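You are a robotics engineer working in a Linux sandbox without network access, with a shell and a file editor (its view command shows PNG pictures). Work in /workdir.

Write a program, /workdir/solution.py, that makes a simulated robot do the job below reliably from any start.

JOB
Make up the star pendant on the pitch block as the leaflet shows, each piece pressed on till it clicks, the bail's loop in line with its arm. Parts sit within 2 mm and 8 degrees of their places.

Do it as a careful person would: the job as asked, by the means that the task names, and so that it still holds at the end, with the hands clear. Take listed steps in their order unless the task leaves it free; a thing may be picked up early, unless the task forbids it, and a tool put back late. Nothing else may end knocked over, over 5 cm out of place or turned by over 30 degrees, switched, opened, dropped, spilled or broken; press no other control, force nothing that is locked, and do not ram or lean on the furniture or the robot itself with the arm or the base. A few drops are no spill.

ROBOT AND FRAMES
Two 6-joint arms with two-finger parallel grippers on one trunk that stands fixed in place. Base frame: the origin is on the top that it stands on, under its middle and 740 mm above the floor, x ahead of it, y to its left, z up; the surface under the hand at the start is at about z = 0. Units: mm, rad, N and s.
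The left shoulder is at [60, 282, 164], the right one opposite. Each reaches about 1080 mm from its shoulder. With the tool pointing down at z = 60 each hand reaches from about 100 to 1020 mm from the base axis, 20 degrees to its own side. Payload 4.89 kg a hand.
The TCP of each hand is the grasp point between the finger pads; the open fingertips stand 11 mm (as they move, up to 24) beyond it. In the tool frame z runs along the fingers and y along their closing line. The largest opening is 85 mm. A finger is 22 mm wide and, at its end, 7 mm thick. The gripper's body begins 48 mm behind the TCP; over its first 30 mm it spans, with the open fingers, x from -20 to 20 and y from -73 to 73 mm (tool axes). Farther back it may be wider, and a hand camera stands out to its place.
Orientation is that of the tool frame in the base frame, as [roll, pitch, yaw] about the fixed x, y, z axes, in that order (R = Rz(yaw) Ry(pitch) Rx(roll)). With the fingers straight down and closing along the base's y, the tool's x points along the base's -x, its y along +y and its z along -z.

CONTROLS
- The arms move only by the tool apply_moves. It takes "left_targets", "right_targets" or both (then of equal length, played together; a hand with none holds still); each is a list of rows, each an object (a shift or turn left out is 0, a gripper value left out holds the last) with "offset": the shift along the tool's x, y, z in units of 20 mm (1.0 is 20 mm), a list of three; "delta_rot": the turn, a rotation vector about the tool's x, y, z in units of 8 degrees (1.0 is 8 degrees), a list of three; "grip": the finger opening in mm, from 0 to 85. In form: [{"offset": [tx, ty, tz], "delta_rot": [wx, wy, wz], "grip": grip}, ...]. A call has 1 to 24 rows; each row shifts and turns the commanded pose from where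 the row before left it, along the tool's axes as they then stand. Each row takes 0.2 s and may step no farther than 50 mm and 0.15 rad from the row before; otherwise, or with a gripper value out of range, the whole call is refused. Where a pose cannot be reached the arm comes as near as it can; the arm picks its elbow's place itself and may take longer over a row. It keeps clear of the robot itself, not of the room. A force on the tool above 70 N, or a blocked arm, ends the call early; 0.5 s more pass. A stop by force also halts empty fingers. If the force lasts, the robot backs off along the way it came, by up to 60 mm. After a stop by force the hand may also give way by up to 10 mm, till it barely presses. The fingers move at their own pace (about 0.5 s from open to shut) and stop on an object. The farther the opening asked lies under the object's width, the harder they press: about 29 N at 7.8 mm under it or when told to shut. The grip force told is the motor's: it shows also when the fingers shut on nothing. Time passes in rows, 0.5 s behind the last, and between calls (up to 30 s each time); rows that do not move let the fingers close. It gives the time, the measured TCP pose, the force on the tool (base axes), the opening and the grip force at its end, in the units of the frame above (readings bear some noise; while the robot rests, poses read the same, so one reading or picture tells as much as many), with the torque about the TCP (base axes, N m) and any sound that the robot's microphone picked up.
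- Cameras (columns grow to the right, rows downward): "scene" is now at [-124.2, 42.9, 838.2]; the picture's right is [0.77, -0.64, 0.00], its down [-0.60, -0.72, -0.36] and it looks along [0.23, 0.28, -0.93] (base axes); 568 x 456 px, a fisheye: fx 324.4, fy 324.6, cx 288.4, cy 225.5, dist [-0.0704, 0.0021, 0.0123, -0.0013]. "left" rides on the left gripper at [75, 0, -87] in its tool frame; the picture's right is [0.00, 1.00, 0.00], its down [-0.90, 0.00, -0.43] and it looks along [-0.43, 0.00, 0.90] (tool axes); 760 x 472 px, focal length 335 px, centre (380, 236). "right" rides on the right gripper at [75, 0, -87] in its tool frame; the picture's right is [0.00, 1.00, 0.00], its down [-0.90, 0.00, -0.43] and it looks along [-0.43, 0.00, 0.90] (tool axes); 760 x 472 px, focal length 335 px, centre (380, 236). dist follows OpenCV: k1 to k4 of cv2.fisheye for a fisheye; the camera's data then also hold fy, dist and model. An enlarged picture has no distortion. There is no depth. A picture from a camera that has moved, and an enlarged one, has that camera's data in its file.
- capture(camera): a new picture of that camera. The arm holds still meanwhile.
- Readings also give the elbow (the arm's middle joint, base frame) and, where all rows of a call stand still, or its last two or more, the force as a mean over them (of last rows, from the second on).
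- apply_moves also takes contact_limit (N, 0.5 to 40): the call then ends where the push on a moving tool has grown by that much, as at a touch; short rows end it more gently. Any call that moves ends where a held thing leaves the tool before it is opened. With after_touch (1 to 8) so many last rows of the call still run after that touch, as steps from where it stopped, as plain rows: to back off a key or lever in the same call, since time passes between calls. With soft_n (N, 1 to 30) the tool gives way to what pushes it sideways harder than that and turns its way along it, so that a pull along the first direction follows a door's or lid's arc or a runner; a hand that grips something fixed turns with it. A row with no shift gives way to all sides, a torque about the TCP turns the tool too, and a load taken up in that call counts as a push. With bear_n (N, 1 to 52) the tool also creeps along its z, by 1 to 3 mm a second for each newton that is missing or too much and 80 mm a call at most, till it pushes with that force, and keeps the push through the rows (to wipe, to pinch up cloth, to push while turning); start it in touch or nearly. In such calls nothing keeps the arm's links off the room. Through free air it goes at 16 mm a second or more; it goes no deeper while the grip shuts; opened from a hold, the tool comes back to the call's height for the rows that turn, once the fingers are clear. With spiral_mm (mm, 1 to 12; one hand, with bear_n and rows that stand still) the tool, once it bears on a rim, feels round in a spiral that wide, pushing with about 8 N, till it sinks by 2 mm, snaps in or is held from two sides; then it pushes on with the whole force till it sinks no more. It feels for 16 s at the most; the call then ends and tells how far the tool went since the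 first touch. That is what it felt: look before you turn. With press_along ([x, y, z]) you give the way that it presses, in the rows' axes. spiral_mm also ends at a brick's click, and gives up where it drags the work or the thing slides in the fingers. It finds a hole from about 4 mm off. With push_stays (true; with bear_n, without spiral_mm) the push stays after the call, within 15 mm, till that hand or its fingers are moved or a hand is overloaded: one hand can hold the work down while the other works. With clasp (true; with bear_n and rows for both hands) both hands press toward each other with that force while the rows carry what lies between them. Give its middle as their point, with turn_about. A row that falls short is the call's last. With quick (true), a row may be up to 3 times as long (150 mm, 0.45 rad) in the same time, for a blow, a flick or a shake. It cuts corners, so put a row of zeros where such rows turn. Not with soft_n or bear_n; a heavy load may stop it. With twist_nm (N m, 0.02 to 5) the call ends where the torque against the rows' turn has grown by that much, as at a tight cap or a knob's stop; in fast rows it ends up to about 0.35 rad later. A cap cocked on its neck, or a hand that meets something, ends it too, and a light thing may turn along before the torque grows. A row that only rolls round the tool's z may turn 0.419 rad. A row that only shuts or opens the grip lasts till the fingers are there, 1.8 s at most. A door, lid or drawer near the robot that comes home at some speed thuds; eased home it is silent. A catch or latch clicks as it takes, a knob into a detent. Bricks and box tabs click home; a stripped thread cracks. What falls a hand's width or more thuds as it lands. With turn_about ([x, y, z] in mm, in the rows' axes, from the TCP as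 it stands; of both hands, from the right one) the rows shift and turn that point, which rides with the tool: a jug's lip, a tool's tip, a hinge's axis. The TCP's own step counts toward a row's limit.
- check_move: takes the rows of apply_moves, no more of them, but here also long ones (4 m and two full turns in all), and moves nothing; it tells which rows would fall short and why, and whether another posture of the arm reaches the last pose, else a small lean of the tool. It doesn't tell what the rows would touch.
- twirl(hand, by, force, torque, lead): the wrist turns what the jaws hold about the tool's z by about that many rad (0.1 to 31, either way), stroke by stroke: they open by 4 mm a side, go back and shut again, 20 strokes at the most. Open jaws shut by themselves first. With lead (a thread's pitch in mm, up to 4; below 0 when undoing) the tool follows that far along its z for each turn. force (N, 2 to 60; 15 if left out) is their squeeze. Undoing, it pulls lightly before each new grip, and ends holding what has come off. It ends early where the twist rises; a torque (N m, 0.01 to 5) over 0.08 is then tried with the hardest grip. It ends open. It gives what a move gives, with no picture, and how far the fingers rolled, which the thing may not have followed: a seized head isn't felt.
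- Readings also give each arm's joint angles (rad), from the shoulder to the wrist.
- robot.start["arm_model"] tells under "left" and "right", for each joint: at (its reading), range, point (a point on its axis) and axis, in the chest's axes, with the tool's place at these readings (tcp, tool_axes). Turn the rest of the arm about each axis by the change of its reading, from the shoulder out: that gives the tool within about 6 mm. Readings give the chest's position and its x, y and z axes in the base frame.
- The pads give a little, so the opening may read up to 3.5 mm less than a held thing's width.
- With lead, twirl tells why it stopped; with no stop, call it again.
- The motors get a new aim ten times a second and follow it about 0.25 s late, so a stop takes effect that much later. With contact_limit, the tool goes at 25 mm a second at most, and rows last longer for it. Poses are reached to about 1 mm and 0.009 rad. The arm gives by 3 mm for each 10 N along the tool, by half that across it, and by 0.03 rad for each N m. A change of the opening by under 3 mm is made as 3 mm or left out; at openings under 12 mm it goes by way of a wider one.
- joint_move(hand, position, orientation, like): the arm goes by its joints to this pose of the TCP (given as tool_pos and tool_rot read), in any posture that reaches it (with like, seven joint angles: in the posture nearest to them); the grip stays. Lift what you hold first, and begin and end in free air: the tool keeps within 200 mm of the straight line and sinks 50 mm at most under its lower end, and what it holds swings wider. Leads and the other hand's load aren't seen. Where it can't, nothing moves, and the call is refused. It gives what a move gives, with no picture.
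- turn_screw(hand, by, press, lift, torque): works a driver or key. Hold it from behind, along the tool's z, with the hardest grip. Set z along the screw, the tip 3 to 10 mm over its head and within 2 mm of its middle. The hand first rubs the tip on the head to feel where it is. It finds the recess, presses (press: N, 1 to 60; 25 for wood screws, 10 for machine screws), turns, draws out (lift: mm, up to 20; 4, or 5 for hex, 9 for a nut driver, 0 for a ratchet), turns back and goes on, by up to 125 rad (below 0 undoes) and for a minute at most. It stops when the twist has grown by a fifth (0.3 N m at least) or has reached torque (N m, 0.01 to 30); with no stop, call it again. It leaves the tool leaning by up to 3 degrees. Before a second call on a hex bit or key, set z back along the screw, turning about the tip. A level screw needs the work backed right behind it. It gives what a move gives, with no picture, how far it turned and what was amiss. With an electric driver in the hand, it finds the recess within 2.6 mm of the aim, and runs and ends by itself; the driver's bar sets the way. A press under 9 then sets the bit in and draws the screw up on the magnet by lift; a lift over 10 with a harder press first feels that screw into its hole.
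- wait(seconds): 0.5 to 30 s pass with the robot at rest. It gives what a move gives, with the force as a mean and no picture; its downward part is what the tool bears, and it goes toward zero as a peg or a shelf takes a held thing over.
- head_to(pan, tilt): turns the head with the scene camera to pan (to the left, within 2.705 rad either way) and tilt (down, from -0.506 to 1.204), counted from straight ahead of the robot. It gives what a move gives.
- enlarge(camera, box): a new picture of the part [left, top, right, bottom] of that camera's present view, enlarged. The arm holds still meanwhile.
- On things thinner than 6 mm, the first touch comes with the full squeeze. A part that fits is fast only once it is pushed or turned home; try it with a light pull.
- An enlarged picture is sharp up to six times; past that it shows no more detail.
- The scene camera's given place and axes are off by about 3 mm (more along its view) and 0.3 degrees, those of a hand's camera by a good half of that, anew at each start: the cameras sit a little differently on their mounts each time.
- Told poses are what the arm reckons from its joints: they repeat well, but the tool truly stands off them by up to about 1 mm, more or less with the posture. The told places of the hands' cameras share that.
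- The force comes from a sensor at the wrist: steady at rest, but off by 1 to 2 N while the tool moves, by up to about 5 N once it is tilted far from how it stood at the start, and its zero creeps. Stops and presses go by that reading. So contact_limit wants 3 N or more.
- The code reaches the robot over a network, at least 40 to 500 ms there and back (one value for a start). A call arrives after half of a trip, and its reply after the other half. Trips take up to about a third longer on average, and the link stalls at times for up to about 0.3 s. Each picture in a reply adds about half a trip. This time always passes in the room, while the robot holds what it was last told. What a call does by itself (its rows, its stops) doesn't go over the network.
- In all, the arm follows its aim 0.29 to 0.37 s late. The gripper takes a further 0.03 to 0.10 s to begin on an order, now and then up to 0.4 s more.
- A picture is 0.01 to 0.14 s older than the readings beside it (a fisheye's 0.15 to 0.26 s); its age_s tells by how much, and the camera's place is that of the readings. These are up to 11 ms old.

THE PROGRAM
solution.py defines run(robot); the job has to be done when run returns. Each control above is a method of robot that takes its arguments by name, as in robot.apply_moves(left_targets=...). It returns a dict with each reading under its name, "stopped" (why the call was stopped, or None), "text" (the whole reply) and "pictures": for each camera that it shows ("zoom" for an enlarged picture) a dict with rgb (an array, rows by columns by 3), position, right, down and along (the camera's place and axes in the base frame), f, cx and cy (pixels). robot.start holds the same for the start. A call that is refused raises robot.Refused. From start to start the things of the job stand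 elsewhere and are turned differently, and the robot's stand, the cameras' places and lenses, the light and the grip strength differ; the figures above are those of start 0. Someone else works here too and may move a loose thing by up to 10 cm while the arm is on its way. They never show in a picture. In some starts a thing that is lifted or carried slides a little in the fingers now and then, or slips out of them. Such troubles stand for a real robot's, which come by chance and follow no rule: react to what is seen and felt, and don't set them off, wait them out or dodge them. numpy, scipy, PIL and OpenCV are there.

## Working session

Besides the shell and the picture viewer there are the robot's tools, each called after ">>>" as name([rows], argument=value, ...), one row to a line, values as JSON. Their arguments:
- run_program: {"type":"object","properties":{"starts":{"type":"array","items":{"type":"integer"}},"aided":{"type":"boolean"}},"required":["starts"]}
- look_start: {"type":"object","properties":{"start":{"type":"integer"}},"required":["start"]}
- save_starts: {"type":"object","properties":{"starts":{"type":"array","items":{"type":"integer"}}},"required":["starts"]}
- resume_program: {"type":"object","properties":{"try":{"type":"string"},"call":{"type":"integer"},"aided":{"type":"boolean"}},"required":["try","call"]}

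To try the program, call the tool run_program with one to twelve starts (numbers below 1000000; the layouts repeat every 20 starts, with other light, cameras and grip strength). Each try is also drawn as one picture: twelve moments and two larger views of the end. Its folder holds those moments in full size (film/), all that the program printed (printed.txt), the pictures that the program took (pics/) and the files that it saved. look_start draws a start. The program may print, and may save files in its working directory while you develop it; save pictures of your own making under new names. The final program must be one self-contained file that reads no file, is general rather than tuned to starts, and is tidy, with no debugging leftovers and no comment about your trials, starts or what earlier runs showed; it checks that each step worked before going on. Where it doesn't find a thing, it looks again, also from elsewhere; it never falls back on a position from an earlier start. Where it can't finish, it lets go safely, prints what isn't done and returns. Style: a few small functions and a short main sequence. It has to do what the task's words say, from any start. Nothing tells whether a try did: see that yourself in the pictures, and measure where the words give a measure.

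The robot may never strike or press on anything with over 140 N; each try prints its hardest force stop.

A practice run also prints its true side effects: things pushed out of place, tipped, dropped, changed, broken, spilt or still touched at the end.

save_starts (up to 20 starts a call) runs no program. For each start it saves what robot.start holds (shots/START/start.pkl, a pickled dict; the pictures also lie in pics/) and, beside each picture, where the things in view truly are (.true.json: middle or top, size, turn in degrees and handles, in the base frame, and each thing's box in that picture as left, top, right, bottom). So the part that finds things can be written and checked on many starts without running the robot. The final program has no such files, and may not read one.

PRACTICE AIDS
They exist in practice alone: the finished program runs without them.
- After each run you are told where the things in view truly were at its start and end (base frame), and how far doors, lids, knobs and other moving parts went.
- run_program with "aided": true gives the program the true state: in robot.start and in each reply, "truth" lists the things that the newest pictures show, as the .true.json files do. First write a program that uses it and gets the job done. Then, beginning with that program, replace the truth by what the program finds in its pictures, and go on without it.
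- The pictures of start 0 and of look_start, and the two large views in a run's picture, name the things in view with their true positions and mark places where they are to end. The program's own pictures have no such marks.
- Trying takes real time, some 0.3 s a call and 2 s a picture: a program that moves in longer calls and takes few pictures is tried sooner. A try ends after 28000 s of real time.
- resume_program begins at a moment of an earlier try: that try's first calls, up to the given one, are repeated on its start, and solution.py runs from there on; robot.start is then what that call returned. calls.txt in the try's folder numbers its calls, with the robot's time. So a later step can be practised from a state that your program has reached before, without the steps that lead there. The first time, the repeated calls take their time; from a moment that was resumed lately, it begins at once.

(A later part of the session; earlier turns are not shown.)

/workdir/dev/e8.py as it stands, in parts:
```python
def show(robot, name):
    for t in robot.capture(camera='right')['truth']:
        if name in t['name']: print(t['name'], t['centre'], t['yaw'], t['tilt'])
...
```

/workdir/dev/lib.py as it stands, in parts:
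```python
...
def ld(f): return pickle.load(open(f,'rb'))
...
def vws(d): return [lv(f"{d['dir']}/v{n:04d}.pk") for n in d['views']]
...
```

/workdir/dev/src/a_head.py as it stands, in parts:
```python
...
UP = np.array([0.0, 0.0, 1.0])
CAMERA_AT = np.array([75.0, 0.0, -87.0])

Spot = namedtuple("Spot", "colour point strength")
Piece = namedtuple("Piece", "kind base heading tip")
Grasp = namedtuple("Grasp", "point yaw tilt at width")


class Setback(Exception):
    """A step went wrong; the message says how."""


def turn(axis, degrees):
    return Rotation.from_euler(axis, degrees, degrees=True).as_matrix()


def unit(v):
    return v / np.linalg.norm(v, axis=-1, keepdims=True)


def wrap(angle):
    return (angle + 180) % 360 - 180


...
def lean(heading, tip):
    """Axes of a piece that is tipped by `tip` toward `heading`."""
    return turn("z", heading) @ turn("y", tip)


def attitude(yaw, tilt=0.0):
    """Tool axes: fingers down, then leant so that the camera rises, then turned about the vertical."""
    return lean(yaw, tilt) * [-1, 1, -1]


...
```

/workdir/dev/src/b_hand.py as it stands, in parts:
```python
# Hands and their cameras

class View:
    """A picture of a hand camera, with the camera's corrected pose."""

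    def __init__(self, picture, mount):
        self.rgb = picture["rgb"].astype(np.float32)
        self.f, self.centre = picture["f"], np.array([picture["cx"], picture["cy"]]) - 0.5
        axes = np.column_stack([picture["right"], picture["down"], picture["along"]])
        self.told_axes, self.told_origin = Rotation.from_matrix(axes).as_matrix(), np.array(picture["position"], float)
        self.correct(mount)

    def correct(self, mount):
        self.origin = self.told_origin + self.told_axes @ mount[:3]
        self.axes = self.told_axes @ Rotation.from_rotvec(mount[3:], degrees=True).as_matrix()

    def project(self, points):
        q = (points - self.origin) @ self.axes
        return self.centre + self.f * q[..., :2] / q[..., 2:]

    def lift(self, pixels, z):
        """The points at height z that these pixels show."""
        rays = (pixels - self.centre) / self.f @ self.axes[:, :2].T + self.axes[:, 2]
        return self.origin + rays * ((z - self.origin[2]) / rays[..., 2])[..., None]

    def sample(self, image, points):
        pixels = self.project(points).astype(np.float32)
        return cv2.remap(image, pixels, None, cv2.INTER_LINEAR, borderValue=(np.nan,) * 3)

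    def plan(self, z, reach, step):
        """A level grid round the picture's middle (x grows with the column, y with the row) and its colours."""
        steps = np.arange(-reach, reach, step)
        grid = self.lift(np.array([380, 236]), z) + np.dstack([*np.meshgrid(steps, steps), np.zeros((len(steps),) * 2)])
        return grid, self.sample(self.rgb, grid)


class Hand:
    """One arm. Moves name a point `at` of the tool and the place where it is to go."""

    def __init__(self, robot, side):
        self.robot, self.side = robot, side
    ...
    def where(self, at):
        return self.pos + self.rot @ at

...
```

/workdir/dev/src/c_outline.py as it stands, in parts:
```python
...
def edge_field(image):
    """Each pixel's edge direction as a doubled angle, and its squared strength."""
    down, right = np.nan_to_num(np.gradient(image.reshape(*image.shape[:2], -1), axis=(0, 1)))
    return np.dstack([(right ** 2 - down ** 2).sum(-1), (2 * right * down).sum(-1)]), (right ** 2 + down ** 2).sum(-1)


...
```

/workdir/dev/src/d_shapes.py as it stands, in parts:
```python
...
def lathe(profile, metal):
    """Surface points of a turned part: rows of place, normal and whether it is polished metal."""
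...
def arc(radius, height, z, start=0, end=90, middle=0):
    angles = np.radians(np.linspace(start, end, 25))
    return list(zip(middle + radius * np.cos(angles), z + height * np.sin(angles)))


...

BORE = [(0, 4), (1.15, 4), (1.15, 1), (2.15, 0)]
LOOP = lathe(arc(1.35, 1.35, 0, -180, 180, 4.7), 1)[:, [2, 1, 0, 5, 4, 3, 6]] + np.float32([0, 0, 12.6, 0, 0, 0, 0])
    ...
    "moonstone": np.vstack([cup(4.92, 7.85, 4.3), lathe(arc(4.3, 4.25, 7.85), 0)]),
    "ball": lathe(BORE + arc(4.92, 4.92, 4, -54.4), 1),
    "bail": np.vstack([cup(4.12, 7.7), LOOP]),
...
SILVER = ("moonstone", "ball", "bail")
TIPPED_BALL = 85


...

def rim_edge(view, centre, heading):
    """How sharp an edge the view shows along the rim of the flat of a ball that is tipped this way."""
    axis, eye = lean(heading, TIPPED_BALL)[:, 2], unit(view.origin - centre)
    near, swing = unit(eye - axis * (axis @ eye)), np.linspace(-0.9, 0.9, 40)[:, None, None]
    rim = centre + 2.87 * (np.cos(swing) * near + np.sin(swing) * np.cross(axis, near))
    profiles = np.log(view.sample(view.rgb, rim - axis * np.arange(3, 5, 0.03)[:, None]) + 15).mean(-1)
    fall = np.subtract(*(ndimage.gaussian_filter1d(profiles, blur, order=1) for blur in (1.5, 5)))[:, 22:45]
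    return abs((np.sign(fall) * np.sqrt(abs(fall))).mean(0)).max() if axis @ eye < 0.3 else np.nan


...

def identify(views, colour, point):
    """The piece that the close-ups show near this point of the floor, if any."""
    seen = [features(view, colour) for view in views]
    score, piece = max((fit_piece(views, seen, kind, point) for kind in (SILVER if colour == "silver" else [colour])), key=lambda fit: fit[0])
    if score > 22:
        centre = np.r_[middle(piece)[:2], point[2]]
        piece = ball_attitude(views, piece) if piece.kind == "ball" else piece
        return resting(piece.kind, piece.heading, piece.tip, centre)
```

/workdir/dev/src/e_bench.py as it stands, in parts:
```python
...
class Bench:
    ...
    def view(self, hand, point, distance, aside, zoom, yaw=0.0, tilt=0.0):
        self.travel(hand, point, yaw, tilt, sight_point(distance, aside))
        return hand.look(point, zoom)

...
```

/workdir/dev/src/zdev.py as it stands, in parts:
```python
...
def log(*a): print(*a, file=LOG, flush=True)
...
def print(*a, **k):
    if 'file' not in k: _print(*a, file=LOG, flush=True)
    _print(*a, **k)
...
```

View /workdir/pics/a.png

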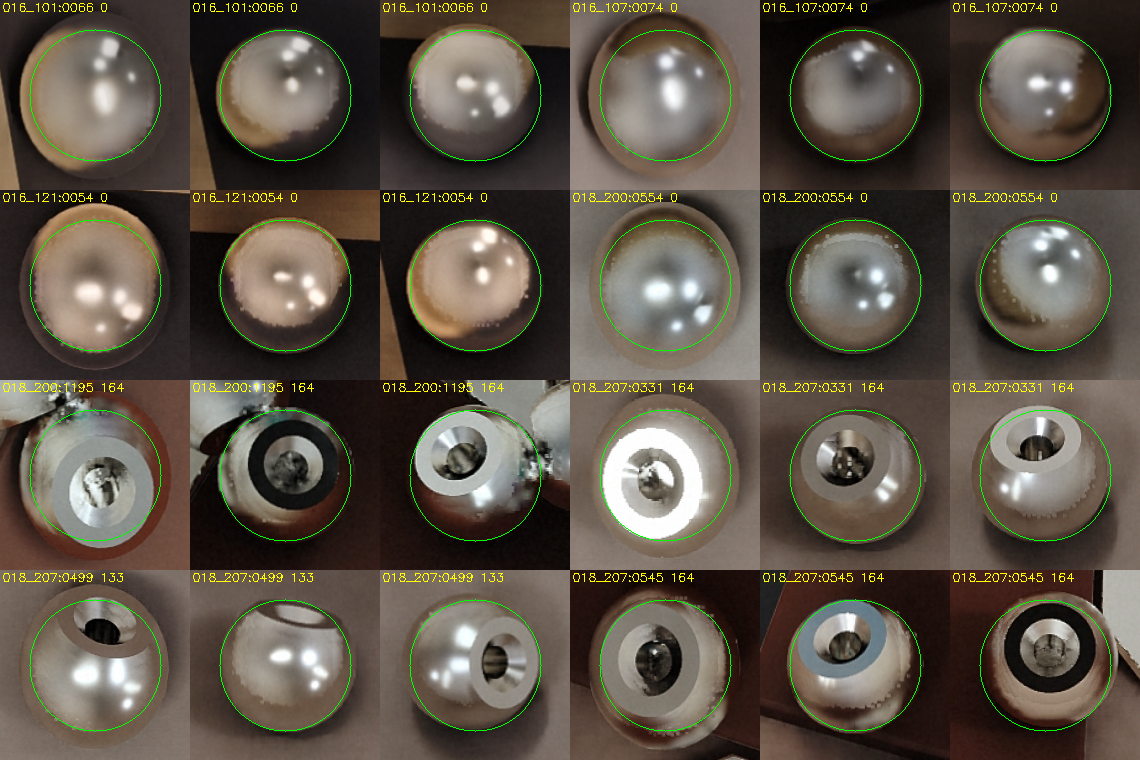

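```bash
cd /workdir/dev; cat > r12.py <<'E'
from lib import *
import time
def rim_edges(view, centre, axes):
    image = np.log(view.rgb + 15).mean(-1)
    slopes = np.dstack(np.gradient(cv2.GaussianBlur(image, (0, 0), B1) - cv2.GaussianBlur(image, (0, 0), 2.0))[::-1])
    size = np.linalg.norm(slopes, axis=-1, keepdims=True)
    slopes /= ndimage.maximum_filter(size, (W, W, 1)) + FAINT
    eye = unit(view.origin - centre)
    facing = axes @ eye
    near = unit(eye - axes * facing[:, None])
    out = []
    for radius, start, limit in [(2.87, 0, 0.3)] + [(radius, start, -0.3) for radius, start in ((2.87, 2.1), (2.87, -2.1), (2.15, 0), (2.15, 2.1), (2.15, -2.1))]:
        swing = start + np.linspace(-0.9, 0.9, 30)[:, None, None]
        pixels = view.project(centre - 4 * axes + radius * (np.cos(swing) * near + np.sin(swing) * np.cross(axes, near)))
        normals = unit(np.gradient(pixels, axis=0))[..., ::-1] * [1, -1]
        falls = [(cv2.remap(slopes, (pixels + normals * off).astype(np.float32), None, cv2.INTER_LINEAR) * normals).sum(-1).mean(0) for off in np.arange(-4, 4.1, 0.67)]
        out.append(np.where(facing < limit, np.abs(falls).max(0), np.nan))
    return np.array(out)
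ATT=np.array([(h,t) for t in (69,77,85,93,101,109,117,125,133,141,149,157,164,172,180) for h in np.arange(0,360,4/max(np.sin(np.radians(t)),.02))])
AX=np.array([lean(h,t)[:,2] for h,t in ATT])
D=[(d,c,vws(d)) for d,c in ld('balls.pk')]
for B1,W,FAINT in eval(sys.argv[1]):
  R=[(d,np.array([rim_edges(v,c,AX) for v in V])) for d,c,V in D]
  for name,f in (('mean',lambda A:np.nanmean(A,(0,1))),('near',lambda A:np.nanmean(A[:,0],0)),('sum.3',lambda A:np.nansum(A-.3,(0,1))/len(A)),('sum.4',lambda A:np.nansum(A-.4,(0,1))/len(A))):
    P=[];N=[]
    for d,A in R:
        S=np.nan_to_num(f(A)); k=S.argmax()
        (P if d['truth']['tilt']>0 else N).append((round(float(S[k]),2),int(ATT[k][1]),int(ATT[k][0])))
    print(B1,W,FAINT,name,' '.join('%.2f/%d@%d'%p for p in P),'|',' '.join('%.2f/%d'%p[:2] for p in sorted(N)[::-1][:5]),flush=True)
E
python r12.py '[(0.7,5,0.003),(0.7,9,0.003),(1.0,7,0.002)]' 2>/dev/null
```

```text
0.7 5 0.003 mean 0.48/85@200 0.78/85@293 0.46/85@196 0.48/85@293 0.53/85@200 0.73/85@293 0.47/69@231 0.41/77@303 0.46/69@209 0.61/85@293 0.42/69@269 0.52/69@184 0.46/69@0 | 0.60/69 0.59/69 0.57/69 0.57/69 0.57/69
0.7 5 0.003 near 0.48/85@200 0.78/85@293 0.47/93@200 0.48/85@293 0.53/85@200 0.73/85@293 0.47/69@231 0.41/77@303 0.46/69@209 0.61/85@293 0.42/69@269 0.52/69@184 0.46/69@0 | 0.60/69 0.59/69 0.57/69 0.57/69 0.57/69
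0.7 5 0.003 sum.3 0.13/85@333 0.48/85@293 0.11/85@196 0.18/85@293 0.20/85@0 0.43/85@293 0.07/117@219 0.08/77@303 0.65/164@319 0.31/85@293 0.41/164@304 0.25/141@158 0.47/172@28 | 0.39/85 0.37/85 0.34/117 0.32/117 0.30/85
0.7 5 0.003 sum.4 0.05/85@200 0.38/85@293 0.04/85@196 0.08/85@293 0.09/85@200 0.33/85@293 0.02/69@231 0.01/77@303 0.05/164@319 0.21/85@293 0.01/69@269 0.04/69@184 0.02/69@0 | 0.12/85 0.11/85 0.07/85 0.07/69 0.06/77
0.7 9 0.003 mean 0.44/85@200 0.72/85@293 0.43/85@196 0.46/85@293 0.50/85@200 0.68/85@293 0.37/69@231 0.38/77@303 0.43/69@209 0.52/85@293 0.40/69@269 0.48/69@184 0.39/69@359 | 0.56/69 0.53/69 0.52/69 0.52/69 0.52/69
0.7 9 0.003 near 0.44/85@200 0.72/85@293 0.46/93@200 0.46/85@293 0.50/85@200 0.68/85@293 0.37/69@231 0.38/77@303 0.43/69@209 0.52/85@293 0.40/69@269 0.48/69@184 0.39/69@359 | 0.56/69 0.53/69 0.52/69 0.52/69 0.52/69
0.7 9 0.003 sum.3 0.10/85@200 0.42/85@293 0.08/85@196 0.16/85@293 0.13/85@200 0.38/85@293 0.02/69@231 0.05/77@303 0.37/164@319 0.22/85@293 0.17/164@304 0.11/101@162 0.25/172@28 | 0.27/85 0.24/85 0.20/85 0.16/85 0.13/85
0.7 9 0.003 sum.4 0.03/85@200 0.32/85@293 0.02/85@196 0.06/85@293 0.07/85@200 0.28/85@293 0.00/69@235 0.00/69@145 0.01/69@209 0.12/85@293 0.00/69@188 0.03/69@184 0.00/69@192 | 0.05/69 0.04/77 0.04/69 0.04/69 0.04/69
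1.0 7 0.002 mean 0.49/85@200 0.77/85@293 0.51/85@196 0.53/69@94 0.55/85@200 0.75/85@293 0.44/69@231 0.42/77@303 0.50/69@214 0.59/85@293 0.49/69@274 0.54/69@184 0.49/69@359 | 0.62/69 0.62/69 0.60/69 0.59/69 0.58/69
1.0 7 0.002 near 0.49/85@200 0.77/85@293 0.53/93@200 0.53/69@94 0.55/85@200 0.75/85@293 0.44/69@231 0.42/77@303 0.50/69@214 0.59/85@293 0.49/69@274 0.54/69@184 0.49/69@359 | 0.62/69 0.62/69 0.60/69 0.59/69 0.58/69
1.0 7 0.002 sum.3 0.15/85@337 0.47/85@293 0.14/85@196 0.19/85@293 0.26/85@8 0.45/85@293 0.14/117@219 0.08/77@303 0.76/164@319 0.29/85@293 0.49/164@304 0.25/141@158 0.58/172@28 | 0.45/85 0.41/85 0.32/117 0.31/85 0.30/85
1.0 7 0.002 sum.4 0.06/85@200 0.37/85@293 0.08/85@196 0.09/85@293 0.10/85@200 0.35/85@293 0.01/69@231 0.01/77@303 0.16/164@319 0.19/85@293 0.03/69@274 0.05/69@184 0.03/69@359 | 0.18/85 0.14/85 0.10/77 0.08/77 0.07/77
```

```bash
cd /workdir/dev; cat > r13.py <<'E'
from lib import *
G0={'018_200:1195':(319,164),'018_207:0331':(305,164),'018_207:0499':(159,135),'018_207:0545':(29,168),'018_200:0626':(220,117)}
ims=[]
for d,c in ld('balls.pk'):
    if d['name'] not in G0: continue
    V=vws(d); F=[edge_field(cv2.GaussianBlur(np.log(v.rgb+15),(0,0),1.0)) for v in V]
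    F=[cv2.GaussianBlur((f/(ndimage.maximum_filter(s,7)+1e-4)[...,None]).astype(np.float32),(0,0),1) for f,s in F]
    def circ(x,r):
        A=lean(x[3],x[4]); a=np.linspace(0,2*np.pi,80); return x[:3]+r*(np.cos(a)[:,None]*A[:,0]+np.sin(a)[:,None]*A[:,1]),A[:,2]
    def cost(x):
        s=0
        for v,f in zip(V,F):
            for r in x[5:7]:
                P,ax=circ(x,r)
                if ax@unit(v.origin-x[:3])>-0.2: continue
                px=v.project(P); t=np.gradient(px,axis=0); an=2*(np.arctan2(t[:,1],t[:,0])+np.pi/2)
                g=np.stack([ndimage.map_coordinates(f[...,k],px.T[::-1],order=1) for k in (0,1)],1)
                s+=(g[:,0]*np.cos(an)+g[:,1]*np.sin(an)).mean()
        return -s
    h,t=G0[d['name']]; x0=np.r_[c-3.8*lean(h,t)[:,2],h,t,3.2,2.1]; w=np.array([1,1,1.3,25,12,.4,.4])
    r=optimize.differential_evolution(cost,list(zip(x0-w,x0+w)),seed=1,maxiter=60,popsize=12,tol=1e-3); x=r.x
    ax=lean(x[3],x[4])[:,2]; print(d['name'],round(-r.fun,2),x[3:],'flat-centre',x[:3]-c,'depth',(c-x[:3])@ax,'c',c,'floor',d['point'][2],'c from 3.75',x[:3]+3.75*ax,flush=True)
E
python r13.py
```

```text
018_200:0626 0.92 [227.71 121.41   2.86   1.99] flat-centre [3.31 1.92 2.17] depth 4.243626613307387 c [310.79 219.24   4.3 ] floor 0.0 c from 3.75 [311.95 218.79   4.52]
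018_200:1195 2.11 [321.08 163.22   3.3    2.13] flat-centre [-0.9   0.71  3.84] depth 4.009688948455448 c [298.75 177.52  28.2 ] floor 23.7 c from 3.75 [298.69 177.55  28.45]
018_207:0331 1.69 [285.23 165.86   3.32   2.12] flat-centre [-0.46  0.91  3.7 ] depth 3.836597477763853 c [ 374.08 -313.32    4.15] floor 0.0 c from 3.75 [ 373.86 -313.29    4.22]
018_207:0499 1.5 [160.29 133.24   3.28   2.13] flat-centre [ 2.3  -1.12  3.44] depth 4.210290861816293 c [ 385.85 -309.65    3.7 ] floor 0.0 c from 3.75 [ 385.57 -309.85    4.58]
018_207:0545 1.88 [  4.07 164.39   3.31   2.12] flat-centre [-1.08  0.04  3.6 ] depth 3.753056043775562 c [202.4  115.43  28.05] floor 23.7 c from 3.75 [202.33 115.54  28.04]
```

```bash
cd /workdir/dev; sed -i 's/2\.87/3.31/g; s/centre - 4 \* axes/centre - 3.75 * axes/; s/2\.15/2.13/g' r12.py; python r12.py '[(0.7,5,0.003),(1.0,7,0.002),(1.0,7,0.006)]' 2>/dev/null
```

```text
0.7 5 0.003 mean 0.43/85@196 0.77/85@293 0.49/85@196 0.46/85@293 0.50/85@196 0.72/85@293 0.39/117@219 0.60/69@304 0.44/164@319 0.62/85@293 0.38/164@290 0.41/69@269 0.40/164@0 | 0.57/69 0.52/69 0.49/69 0.48/69 0.47/69
0.7 5 0.003 near 0.43/85@196 0.77/85@293 0.49/85@196 0.46/85@293 0.50/85@196 0.72/85@293 0.45/117@219 0.60/69@304 0.44/164@333 0.62/85@293 0.36/69@269 0.41/69@269 0.56/164@0 | 0.57/69 0.52/69 0.49/69 0.48/69 0.47/69
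0.7 5 0.003 sum.3 0.09/85@196 0.47/85@293 0.12/85@196 0.16/85@293 0.13/85@196 0.42/85@293 0.40/117@219 0.10/69@304 0.84/164@319 0.32/85@293 0.51/164@290 0.20/141@158 0.61/164@0 | 0.18/125 0.15/117 0.15/85 0.14/117 0.11/85
0.7 5 0.003 sum.4 0.02/85@196 0.37/85@293 0.06/85@196 0.06/85@293 0.07/85@196 0.32/85@293 0.00/69@235 0.07/69@304 0.24/164@319 0.22/85@293 0.00/69@188 0.00/69@269 0.01/164@0 | 0.06/69 0.04/77 0.04/69 0.03/93 0.03/69
1.0 7 0.002 mean 0.46/85@196 0.77/85@293 0.54/85@196 0.47/85@293 0.51/85@196 0.73/85@293 0.41/117@219 0.62/69@304 0.47/164@319 0.67/85@293 0.40/164@290 0.43/69@269 0.41/164@0 | 0.57/69 0.47/69 0.47/69 0.46/69 0.44/77
1.0 7 0.002 near 0.46/85@196 0.77/85@293 0.54/85@196 0.47/85@293 0.51/85@196 0.73/85@293 0.47/117@219 0.62/69@304 0.46/164@333 0.67/85@293 0.35/69@269 0.43/69@269 0.60/164@0 | 0.57/69 0.47/69 0.47/69 0.46/69 0.44/77
1.0 7 0.002 sum.3 0.11/85@196 0.47/85@293 0.16/85@196 0.17/85@293 0.15/85@349 0.43/85@293 0.46/117@219 0.11/69@304 1.04/164@319 0.37/85@293 0.62/164@290 0.24/141@158 0.67/164@0 | 0.16/117 0.12/117 0.12/85 0.11/117 0.11/93
1.0 7 0.002 sum.4 0.04/85@196 0.37/85@293 0.09/85@196 0.07/85@293 0.08/85@196 0.33/85@293 0.03/117@219 0.07/69@304 0.44/164@319 0.27/85@293 0.02/164@290 0.01/69@269 0.07/164@0 | 0.06/69 0.02/69 0.02/69 0.02/69 0.01/93
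1.0 7 0.006 mean 0.45/85@196 0.74/85@293 0.53/85@196 0.46/85@293 0.50/85@196 0.71/85@293 0.40/117@219 0.62/69@304 0.46/164@319 0.65/85@293 0.38/164@290 0.40/69@269 0.39/164@0 | 0.44/69 0.43/69 0.42/69 0.41/69 0.41/69
1.0 7 0.006 near 0.45/85@196 0.74/85@293 0.53/85@196 0.46/85@293 0.50/85@196 0.71/85@293 0.46/117@219 0.62/69@304 0.44/164@333 0.65/85@293 0.30/69@269 0.40/69@269 0.56/164@0 | 0.44/69 0.43/69 0.42/69 0.41/69 0.41/69
1.0 7 0.006 sum.3 0.10/85@196 0.44/85@293 0.15/85@196 0.16/85@293 0.13/85@196 0.41/85@293 0.41/117@219 0.11/69@304 0.95/164@319 0.35/85@293 0.50/164@290 0.16/141@158 0.56/164@0 | 0.07/93 0.07/85 0.06/85 0.05/93 0.05/77
1.0 7 0.006 sum.4 0.03/85@196 0.34/85@293 0.08/85@196 0.06/85@293 0.07/85@196 0.31/85@293 0.00/69@235 0.07/69@304 0.35/164@319 0.25/85@293 0.00/69@188 0.00/69@269 0.00/69@192 | 0.01/69 0.01/69 0.01/69 0.00/69 0.00/69
```

```bash
cd /workdir/dev; sed -i "s/for name,f in (.*):\$/for name,f in [(b,lambda A,b=b:np.nansum(A-b,(0,1))\/len(A)) for b in (.18,.22,.26,.3)]:/" r12.py; python r12.py '[(1.0,7,0.01),(1.0,5,0.01),(1.0,5,0.02),(1.3,7,0.006)]' 2>/dev/null | sed 's/@[0-9]*//g'
```

```text
1.0 7 0.01 0.18 0.20/101 0.54/85 0.27/93 0.38/117 0.34/109 0.51/85 0.89/117 0.26/133 1.60/164 0.45/85 1.12/164 0.80/141 1.18/164 | 0.47/117 0.46/117 0.44/117 0.43/109 0.42/117
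1.0 7 0.01 0.22 0.14/85 0.50/85 0.20/85 0.23/85 0.23/85 0.47/85 0.72/117 0.14/77 1.36/164 0.41/85 0.88/164 0.56/141 0.94/164 | 0.29/117 0.25/117 0.25/117 0.23/117 0.22/93
1.0 7 0.01 0.26 0.11/85 0.46/85 0.17/85 0.19/85 0.15/85 0.43/85 0.54/117 0.12/69 1.12/164 0.37/85 0.64/164 0.32/141 0.70/164 | 0.12/93 0.12/85 0.11/117 0.11/85 0.10/93
1.0 7 0.01 0.3 0.09/85 0.42/85 0.15/85 0.15/85 0.13/85 0.39/85 0.37/117 0.10/69 0.88/164 0.33/85 0.40/164 0.08/133 0.46/164 | 0.04/77 0.04/69 0.04/69 0.03/93 0.03/85
1.0 5 0.01 0.18 0.28/101 0.56/85 0.33/93 0.44/117 0.46/109 0.53/85 0.94/117 0.42/133 1.69/164 0.47/85 1.25/164 0.90/141 1.28/164 | 0.56/125 0.56/117 0.55/133 0.55/117 0.53/133
1.0 5 0.01 0.22 0.15/85 0.52/85 0.24/93 0.23/85 0.27/85 0.49/85 0.76/117 0.18/133 1.45/164 0.43/85 1.01/164 0.66/141 1.04/164 | 0.39/117 0.38/125 0.34/109 0.31/133 0.31/117
1.0 5 0.01 0.26 0.12/85 0.48/85 0.18/85 0.19/85 0.17/85 0.45/85 0.59/117 0.12/69 1.21/164 0.39/85 0.77/164 0.42/141 0.80/164 | 0.21/125 0.21/117 0.18/85 0.17/109 0.14/117
1.0 5 0.01 0.3 0.10/85 0.44/85 0.16/85 0.15/85 0.14/85 0.41/85 0.42/117 0.11/69 0.97/164 0.35/85 0.53/164 0.18/141 0.56/164 | 0.09/85 0.06/69 0.05/93 0.05/85 0.05/85
1.0 5 0.02 0.18 0.16/85 0.51/85 0.29/93 0.25/85 0.25/85 0.48/85 0.84/117 0.25/133 1.52/164 0.43/85 1.00/164 0.72/141 1.07/164 | 0.38/117 0.37/125 0.35/117 0.30/117 0.29/133
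1.0 5 0.02 0.22 0.13/85 0.47/85 0.20/93 0.21/85 0.17/85 0.44/85 0.66/117 0.13/77 1.28/164 0.39/85 0.76/164 0.48/141 0.83/164 | 0.21/117 0.20/125 0.18/85 0.16/93 0.15/93
1.0 5 0.02 0.26 0.10/85 0.43/85 0.17/85 0.17/85 0.15/85 0.40/85 0.49/117 0.12/69 1.04/164 0.35/85 0.52/164 0.24/141 0.59/164 | 0.09/85 0.06/93 0.06/85 0.06/85 0.06/77
1.0 5 0.02 0.3 0.08/85 0.39/85 0.14/85 0.13/85 0.12/85 0.36/85 0.32/117 0.10/69 0.80/164 0.31/85 0.28/164 0.03/133 0.35/164 | 0.04/77 0.03/69 0.03/69 0.03/69 0.02/69
1.3 7 0.006 0.18 0.30/125 0.56/85 0.33/93 0.49/109 0.46/109 0.53/85 0.92/117 0.38/133 1.79/164 0.50/85 1.32/164 0.93/141 1.29/164 | 0.60/117 0.59/117 0.57/109 0.56/117 0.55/117
1.3 7 0.006 0.22 0.15/85 0.52/85 0.24/93 0.25/109 0.30/85 0.49/85 0.75/117 0.18/101 1.55/164 0.46/85 1.08/164 0.69/141 1.05/164 | 0.43/117 0.37/117 0.35/117 0.34/117 0.34/101
1.3 7 0.006 0.26 0.13/85 0.48/85 0.20/85 0.19/85 0.20/85 0.45/85 0.58/117 0.13/77 1.31/164 0.42/85 0.84/164 0.45/141 0.81/164 | 0.25/117 0.20/117 0.20/85 0.18/93 0.17/85
1.3 7 0.006 0.3 0.10/85 0.44/85 0.18/85 0.15/85 0.14/85 0.41/85 0.40/117 0.11/69 1.07/164 0.38/85 0.60/164 0.21/141 0.57/164 | 0.10/85 0.09/93 0.08/117 0.07/85 0.07/85
```

```bash
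cd /workdir/dev; cp -r src src_v2; python - <<'E'
import re
def sub(f, a, b, n=1):
    s = open(f).read(); assert s.count(a) >= 1, (f, a); open(f, 'w').write(s.replace(a, b) if n == 0 else s.replace(a, b, n))
def between(f, a, b, new):
    s = open(f).read(); i = s.index(a); j = s.index(b, i) if b else len(s); open(f, 'w').write(s[:i] + new + s[j:])

# ---- head
f = 'src/a_head.py'
sub(f, '''CAMERA_AT = np.array([75.0, 0.0, -87.0])

''', '''CAMERA_AT = np.array([75.0, 0.0, -87.0])
CAMERA_AXES = Rotation.from_euler("zy", [90, -25.5], degrees=True).as_matrix()

Aim = namedtuple("Aim", "point yaw tilt at", defaults=(0.0, 0.0, np.zeros(3)))
''')
sub(f, '''class Setback(Exception):
    """A step went wrong; the message says how."""
''', '''class Setback(Exception):
    """A step went wrong and may be tried again; the message says how."""


class Failure(Exception):
    """The job cannot go on."""
''')

# ---- hand
open('src/b_hand.py', 'w').write('''# Hands and their cameras

class View:
    """A picture of a hand camera. Its pose is taken from the tool's, so that eye and fingers err alike."""

    def __init__(self, picture, hand):
        self.rgb = picture["rgb"].astype(np.float32)
        self.f, self.centre = picture["f"], np.array([picture["cx"], picture["cy"]]) - 0.5
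        self.told_axes, self.told_origin = hand.rot @ CAMERA_AXES, hand.where(CAMERA_AT)
        self.correct(hand.mount)

    def correct(self, mount):
        self.origin = self.told_origin + self.told_axes @ mount[:3]
        self.axes = self.told_axes @ Rotation.from_rotvec(mount[3:], degrees=True).as_matrix()

    def project(self, points):
        q = (points - self.origin) @ self.axes
        return self.centre + self.f * q[..., :2] / q[..., 2:]

    def lift(self, pixels, z):
        """The points at height z that these pixels show."""
        rays = (pixels - self.centre) / self.f @ self.axes[:, :2].T + self.axes[:, 2]
        return self.origin + rays * ((z - self.origin[2]) / rays[..., 2])[..., None]

    def sample(self, image, points):
        pixels = self.project(points).astype(np.float32)
        return cv2.remap(image, pixels, None, cv2.INTER_LINEAR, borderValue=(np.nan,) * 3)

    def plan(self, z, reach, step):
        """A level grid round the picture's middle (x grows with the column, y with the row) and its colours."""
        steps = np.arange(-reach, reach, step)
        grid = self.lift(np.array([380, 236]), z) + np.dstack([*np.meshgrid(steps, steps), np.zeros((len(steps),) * 2)])
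        return grid, self.sample(self.rgb, grid)


class Hand:
    """One arm. Moves name a point `at` of the tool and the place where it is to go."""

    def __init__(self, robot, side):
        self.robot, self.side = robot, side
        self.foot = np.array(robot.start["arm_model"][side]["point"][0][:2])
        self.mount, self.lag, self.clicked, self.yaw = np.zeros(6), np.zeros(3), False, 0.0
        self.read(robot.start)
        self.asked = self.yaw, self.tilt

    def read(self, reply):
        self.pos = np.array(reply[self.side + "_tool_pos"], float)
        self.rot = Rotation.from_euler("xyz", reply[self.side + "_tool_rot"]).as_matrix()
        self.yaw += wrap(np.degrees(np.arctan2(-self.rot[0, 1], self.rot[1, 1])) - self.yaw)
        self.tilt = np.degrees(np.arctan2(self.rot[2, 0], -self.rot[2, 2]))
        self.width, self.squeeze = reply[self.side + "_width"], reply[self.side + "_gripper_force"]
        self.force = np.array(reply[self.side + "_ft_force"], float)
        self.clicked |= bool(re.search("heard:.*(snap|click)", reply["text"]))

    def where(self, at):
        return self.pos + self.rot @ at

    def bearing(self, point):
        """The yaw that is the middle of the wrist's range at this point."""
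        x, y = point[:2] - self.foot
        return np.degrees(np.arctan2(y, x) + np.sign(self.foot[1]) * np.arcsin(133 / max(np.hypot(x, y), 133)))

    def wound(self, yaw, point):
        """The same yaw, counted within the wrist's range."""
        return self.bearing(point) + wrap(yaw - self.bearing(point))

    def path(self, aims, step=40.0, turn_step=7.0):
        """Poses of the TCP, as (position, axes), on straight legs through these aims."""
        poses, yaw, tilt = [(self.pos, self.rot)], self.yaw, self.tilt
        for aim in aims:
            pos, rot = poses[-1]
            slant = Rotation.from_matrix(attitude(yaw, tilt).T @ rot).as_rotvec()
            start, end = np.r_[pos + rot @ aim.at, yaw, tilt, slant], np.r_[aim.point, aim.yaw, aim.tilt, 0, 0, 0]
            swing = np.linalg.norm((end - start)[3:5]) + np.degrees(np.linalg.norm(slant))
            way = np.linalg.norm((end - start)[:3]) + np.radians(swing) * np.linalg.norm(aim.at)
            for station in np.linspace(start, end, int(max(way / step, swing / turn_step)) + 2)[1:]:
                rot = attitude(*station[3:5]) @ Rotation.from_rotvec(station[5:]).as_matrix()
                poses.append((station[:3] - rot @ aim.at, rot))
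            yaw, tilt = aim.yaw, aim.tilt
        return poses[1:]

    def rows(self, poses):
        """Rows count from the commanded pose, which leads the measured one by `lag`."""
        return [{"offset": list(rot.T @ (new_pos - pos) / 20),
                 "delta_rot": list(Rotation.from_matrix(rot.T @ new_rot).as_rotvec(degrees=True) / 8)}
                for (pos, rot), (new_pos, new_rot) in zip([(self.pos + self.lag, self.rot)] + poses, poses)]

    def reaches(self, *aims):
        rows = self.rows(self.path(aims, 150, 40))[:24]
        return "fall short" not in self.robot.check_move(**{self.side + "_targets": rows})["text"]

    def play(self, rows, **options):
        """Run rows; returns why they were stopped, if they were."""
        for first in range(0, len(rows), 24):
            reply = self.robot.apply_moves(**{self.side + "_targets": rows[first:first + 24]}, **options)
            self.read(reply)
            if reply["stopped"]:
                return reply["stopped"]

    def follow(self, aims, step=40.0, **options):
        poses = self.path(aims, step)
        stopped = self.play(self.rows(poses) + [{}], **options)
        short = poses[-1][0] - self.pos
        self.asked, self.lag = aims[-1][1:3], 0.7 * short * (not stopped and np.linalg.norm(short) < 2)
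        return stopped

    def move(self, point, yaw=None, tilt=None, at=np.zeros(3), step=40.0, **options):
        """A yaw or tilt that is left out stays as it was last asked."""
        yaw, tilt = (old if new is None else new for old, new in zip(self.asked, (yaw, tilt)))
        return self.follow([Aim(np.asarray(point, float), yaw, tilt, at)], step, **options)

    def lower(self, point, at, step=2.0, yaw=None):
        """Go down gently till something is touched; returns how far above the point that was."""
        self.move(point, yaw, at=at, step=step, contact_limit=3.5)
        return self.where(at)[2] - point[2]

    def press(self, forces, idle):
        """Bear down in steps till a click is heard, and yield to what pushes sideways; `idle` is the force in free air."""
        for force in forces:
            if not self.clicked:
                give = np.clip((self.force - idle) / 5, -1.2, 1.2) * [1, 1, 0]
                self.play([{"offset": list(self.rot.T @ give / 20)}] + [{}] * 4, bear_n=force)

    def rise(self, by):
        self.move(self.pos + UP * by, self.yaw, self.tilt, step=12)

    def grip(self, width):
        self.play([{"grip": float(width)}, {}])

    def holds(self):
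        return self.width > 1.5 and self.squeeze > 5

    def look(self, point, zoom):
        """An enlarged picture centred on `point`, as far as the camera's field allows."""
        q = (point - self.where(CAMERA_AT)) @ self.rot @ CAMERA_AXES
        size = np.array([760, 472])
        half = size / 2 / zoom
        centre = np.clip(size / 2 + 335 * q[:2] / q[2], half, size - half)
        box = [int(round(v)) for v in (*(centre - half), *(centre + half))]
        return View(self.robot.enlarge(camera=self.side, box=box)["pictures"]["zoom"], self)

    def look_down(self, zoom):
        return self.look(self.where(CAMERA_AT) - UP * 100, zoom)


''')

# ---- shapes
f = 'src/d_shapes.py'
sub(f, 'lathe(BORE + arc(4.92, 4.92, 4, -54.4), 1)', 'lathe(BORE + arc(BALL_RADIUS, BALL_RADIUS, BALL_CENTRE, -49.2), 1)')
sub(f, 'BORE = [', 'BALL_RADIUS, BALL_CENTRE = 4.95, 3.75\nBORE = [')
sub(f, 'TIPPED_BALL = 85\n', '')
between(f, 'def rim_edge(', 'def identify(', '''def flat_edges(view, centre, axes):
    """For each of these axes of a ball, how plainly a view shows the rims of its flat and of its bore."""
    image = np.log(view.rgb + 15).mean(-1)
    slopes = np.dstack(np.gradient(cv2.GaussianBlur(image, (0, 0), 1) - cv2.GaussianBlur(image, (0, 0), 2))[::-1])
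    slopes /= ndimage.maximum_filter(np.linalg.norm(slopes, axis=-1), 5)[..., None] + 0.015
    eye, total = unit(view.origin - centre), 0
    near = unit(eye - axes * (axes @ eye)[:, None])
    for radius, side in [(radius, side) for radius in (3.31, 2.13) for side in (0, 2.1, -2.1)]:
        swing = side + np.linspace(-0.9, 0.9, 30)[:, None, None]
        pixels = view.project(centre - BALL_CENTRE * axes + radius * (np.cos(swing) * near + np.sin(swing) * np.cross(axes, near)))
        normals = unit(np.gradient(pixels, axis=0))[..., ::-1] * [1, -1]
        falls = [(cv2.remap(slopes, np.float32(pixels + normals * off), None, cv2.INTER_LINEAR) * normals).sum(-1).mean(0)
                 for off in np.linspace(-4, 4, 13)]
        in_sight = axes @ eye < (0.3 if radius > 3 and not side else -0.3)
        total += np.where(in_sight, np.abs(falls).max(0) - 0.285, 0)
    return total


def ball_attitude(views, ball):
    """A ball shows its flat only when it has tipped over."""
    leans = [(heading, tip) for tip in range(69, 180, 8) for heading in np.arange(0, 360, 4 / np.sin(np.radians(tip)))]
    axes = np.array([lean(*pair)[:, 2] for pair in leans])
    scores = np.mean([flat_edges(view, ball.base + UP * BALL_CENTRE, axes) for view in views], 0)
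    return Piece("ball", ball.base, *leans[scores.argmax()]) if scores.max() > 0.08 else ball


''')
E
python - <<'E'
import sys; sys.path.insert(0,'/workdir/dev')
from scipy.spatial.transform import Rotation
import numpy as np
t=lambda a,d:Rotation.from_euler(a,d,degrees=True).as_matrix()
print(np.allclose(t('y',-25.5)@t('z',90),Rotation.from_euler("zy", [90, -25.5], degrees=True).as_matrix()))
E
```

```text
True
```

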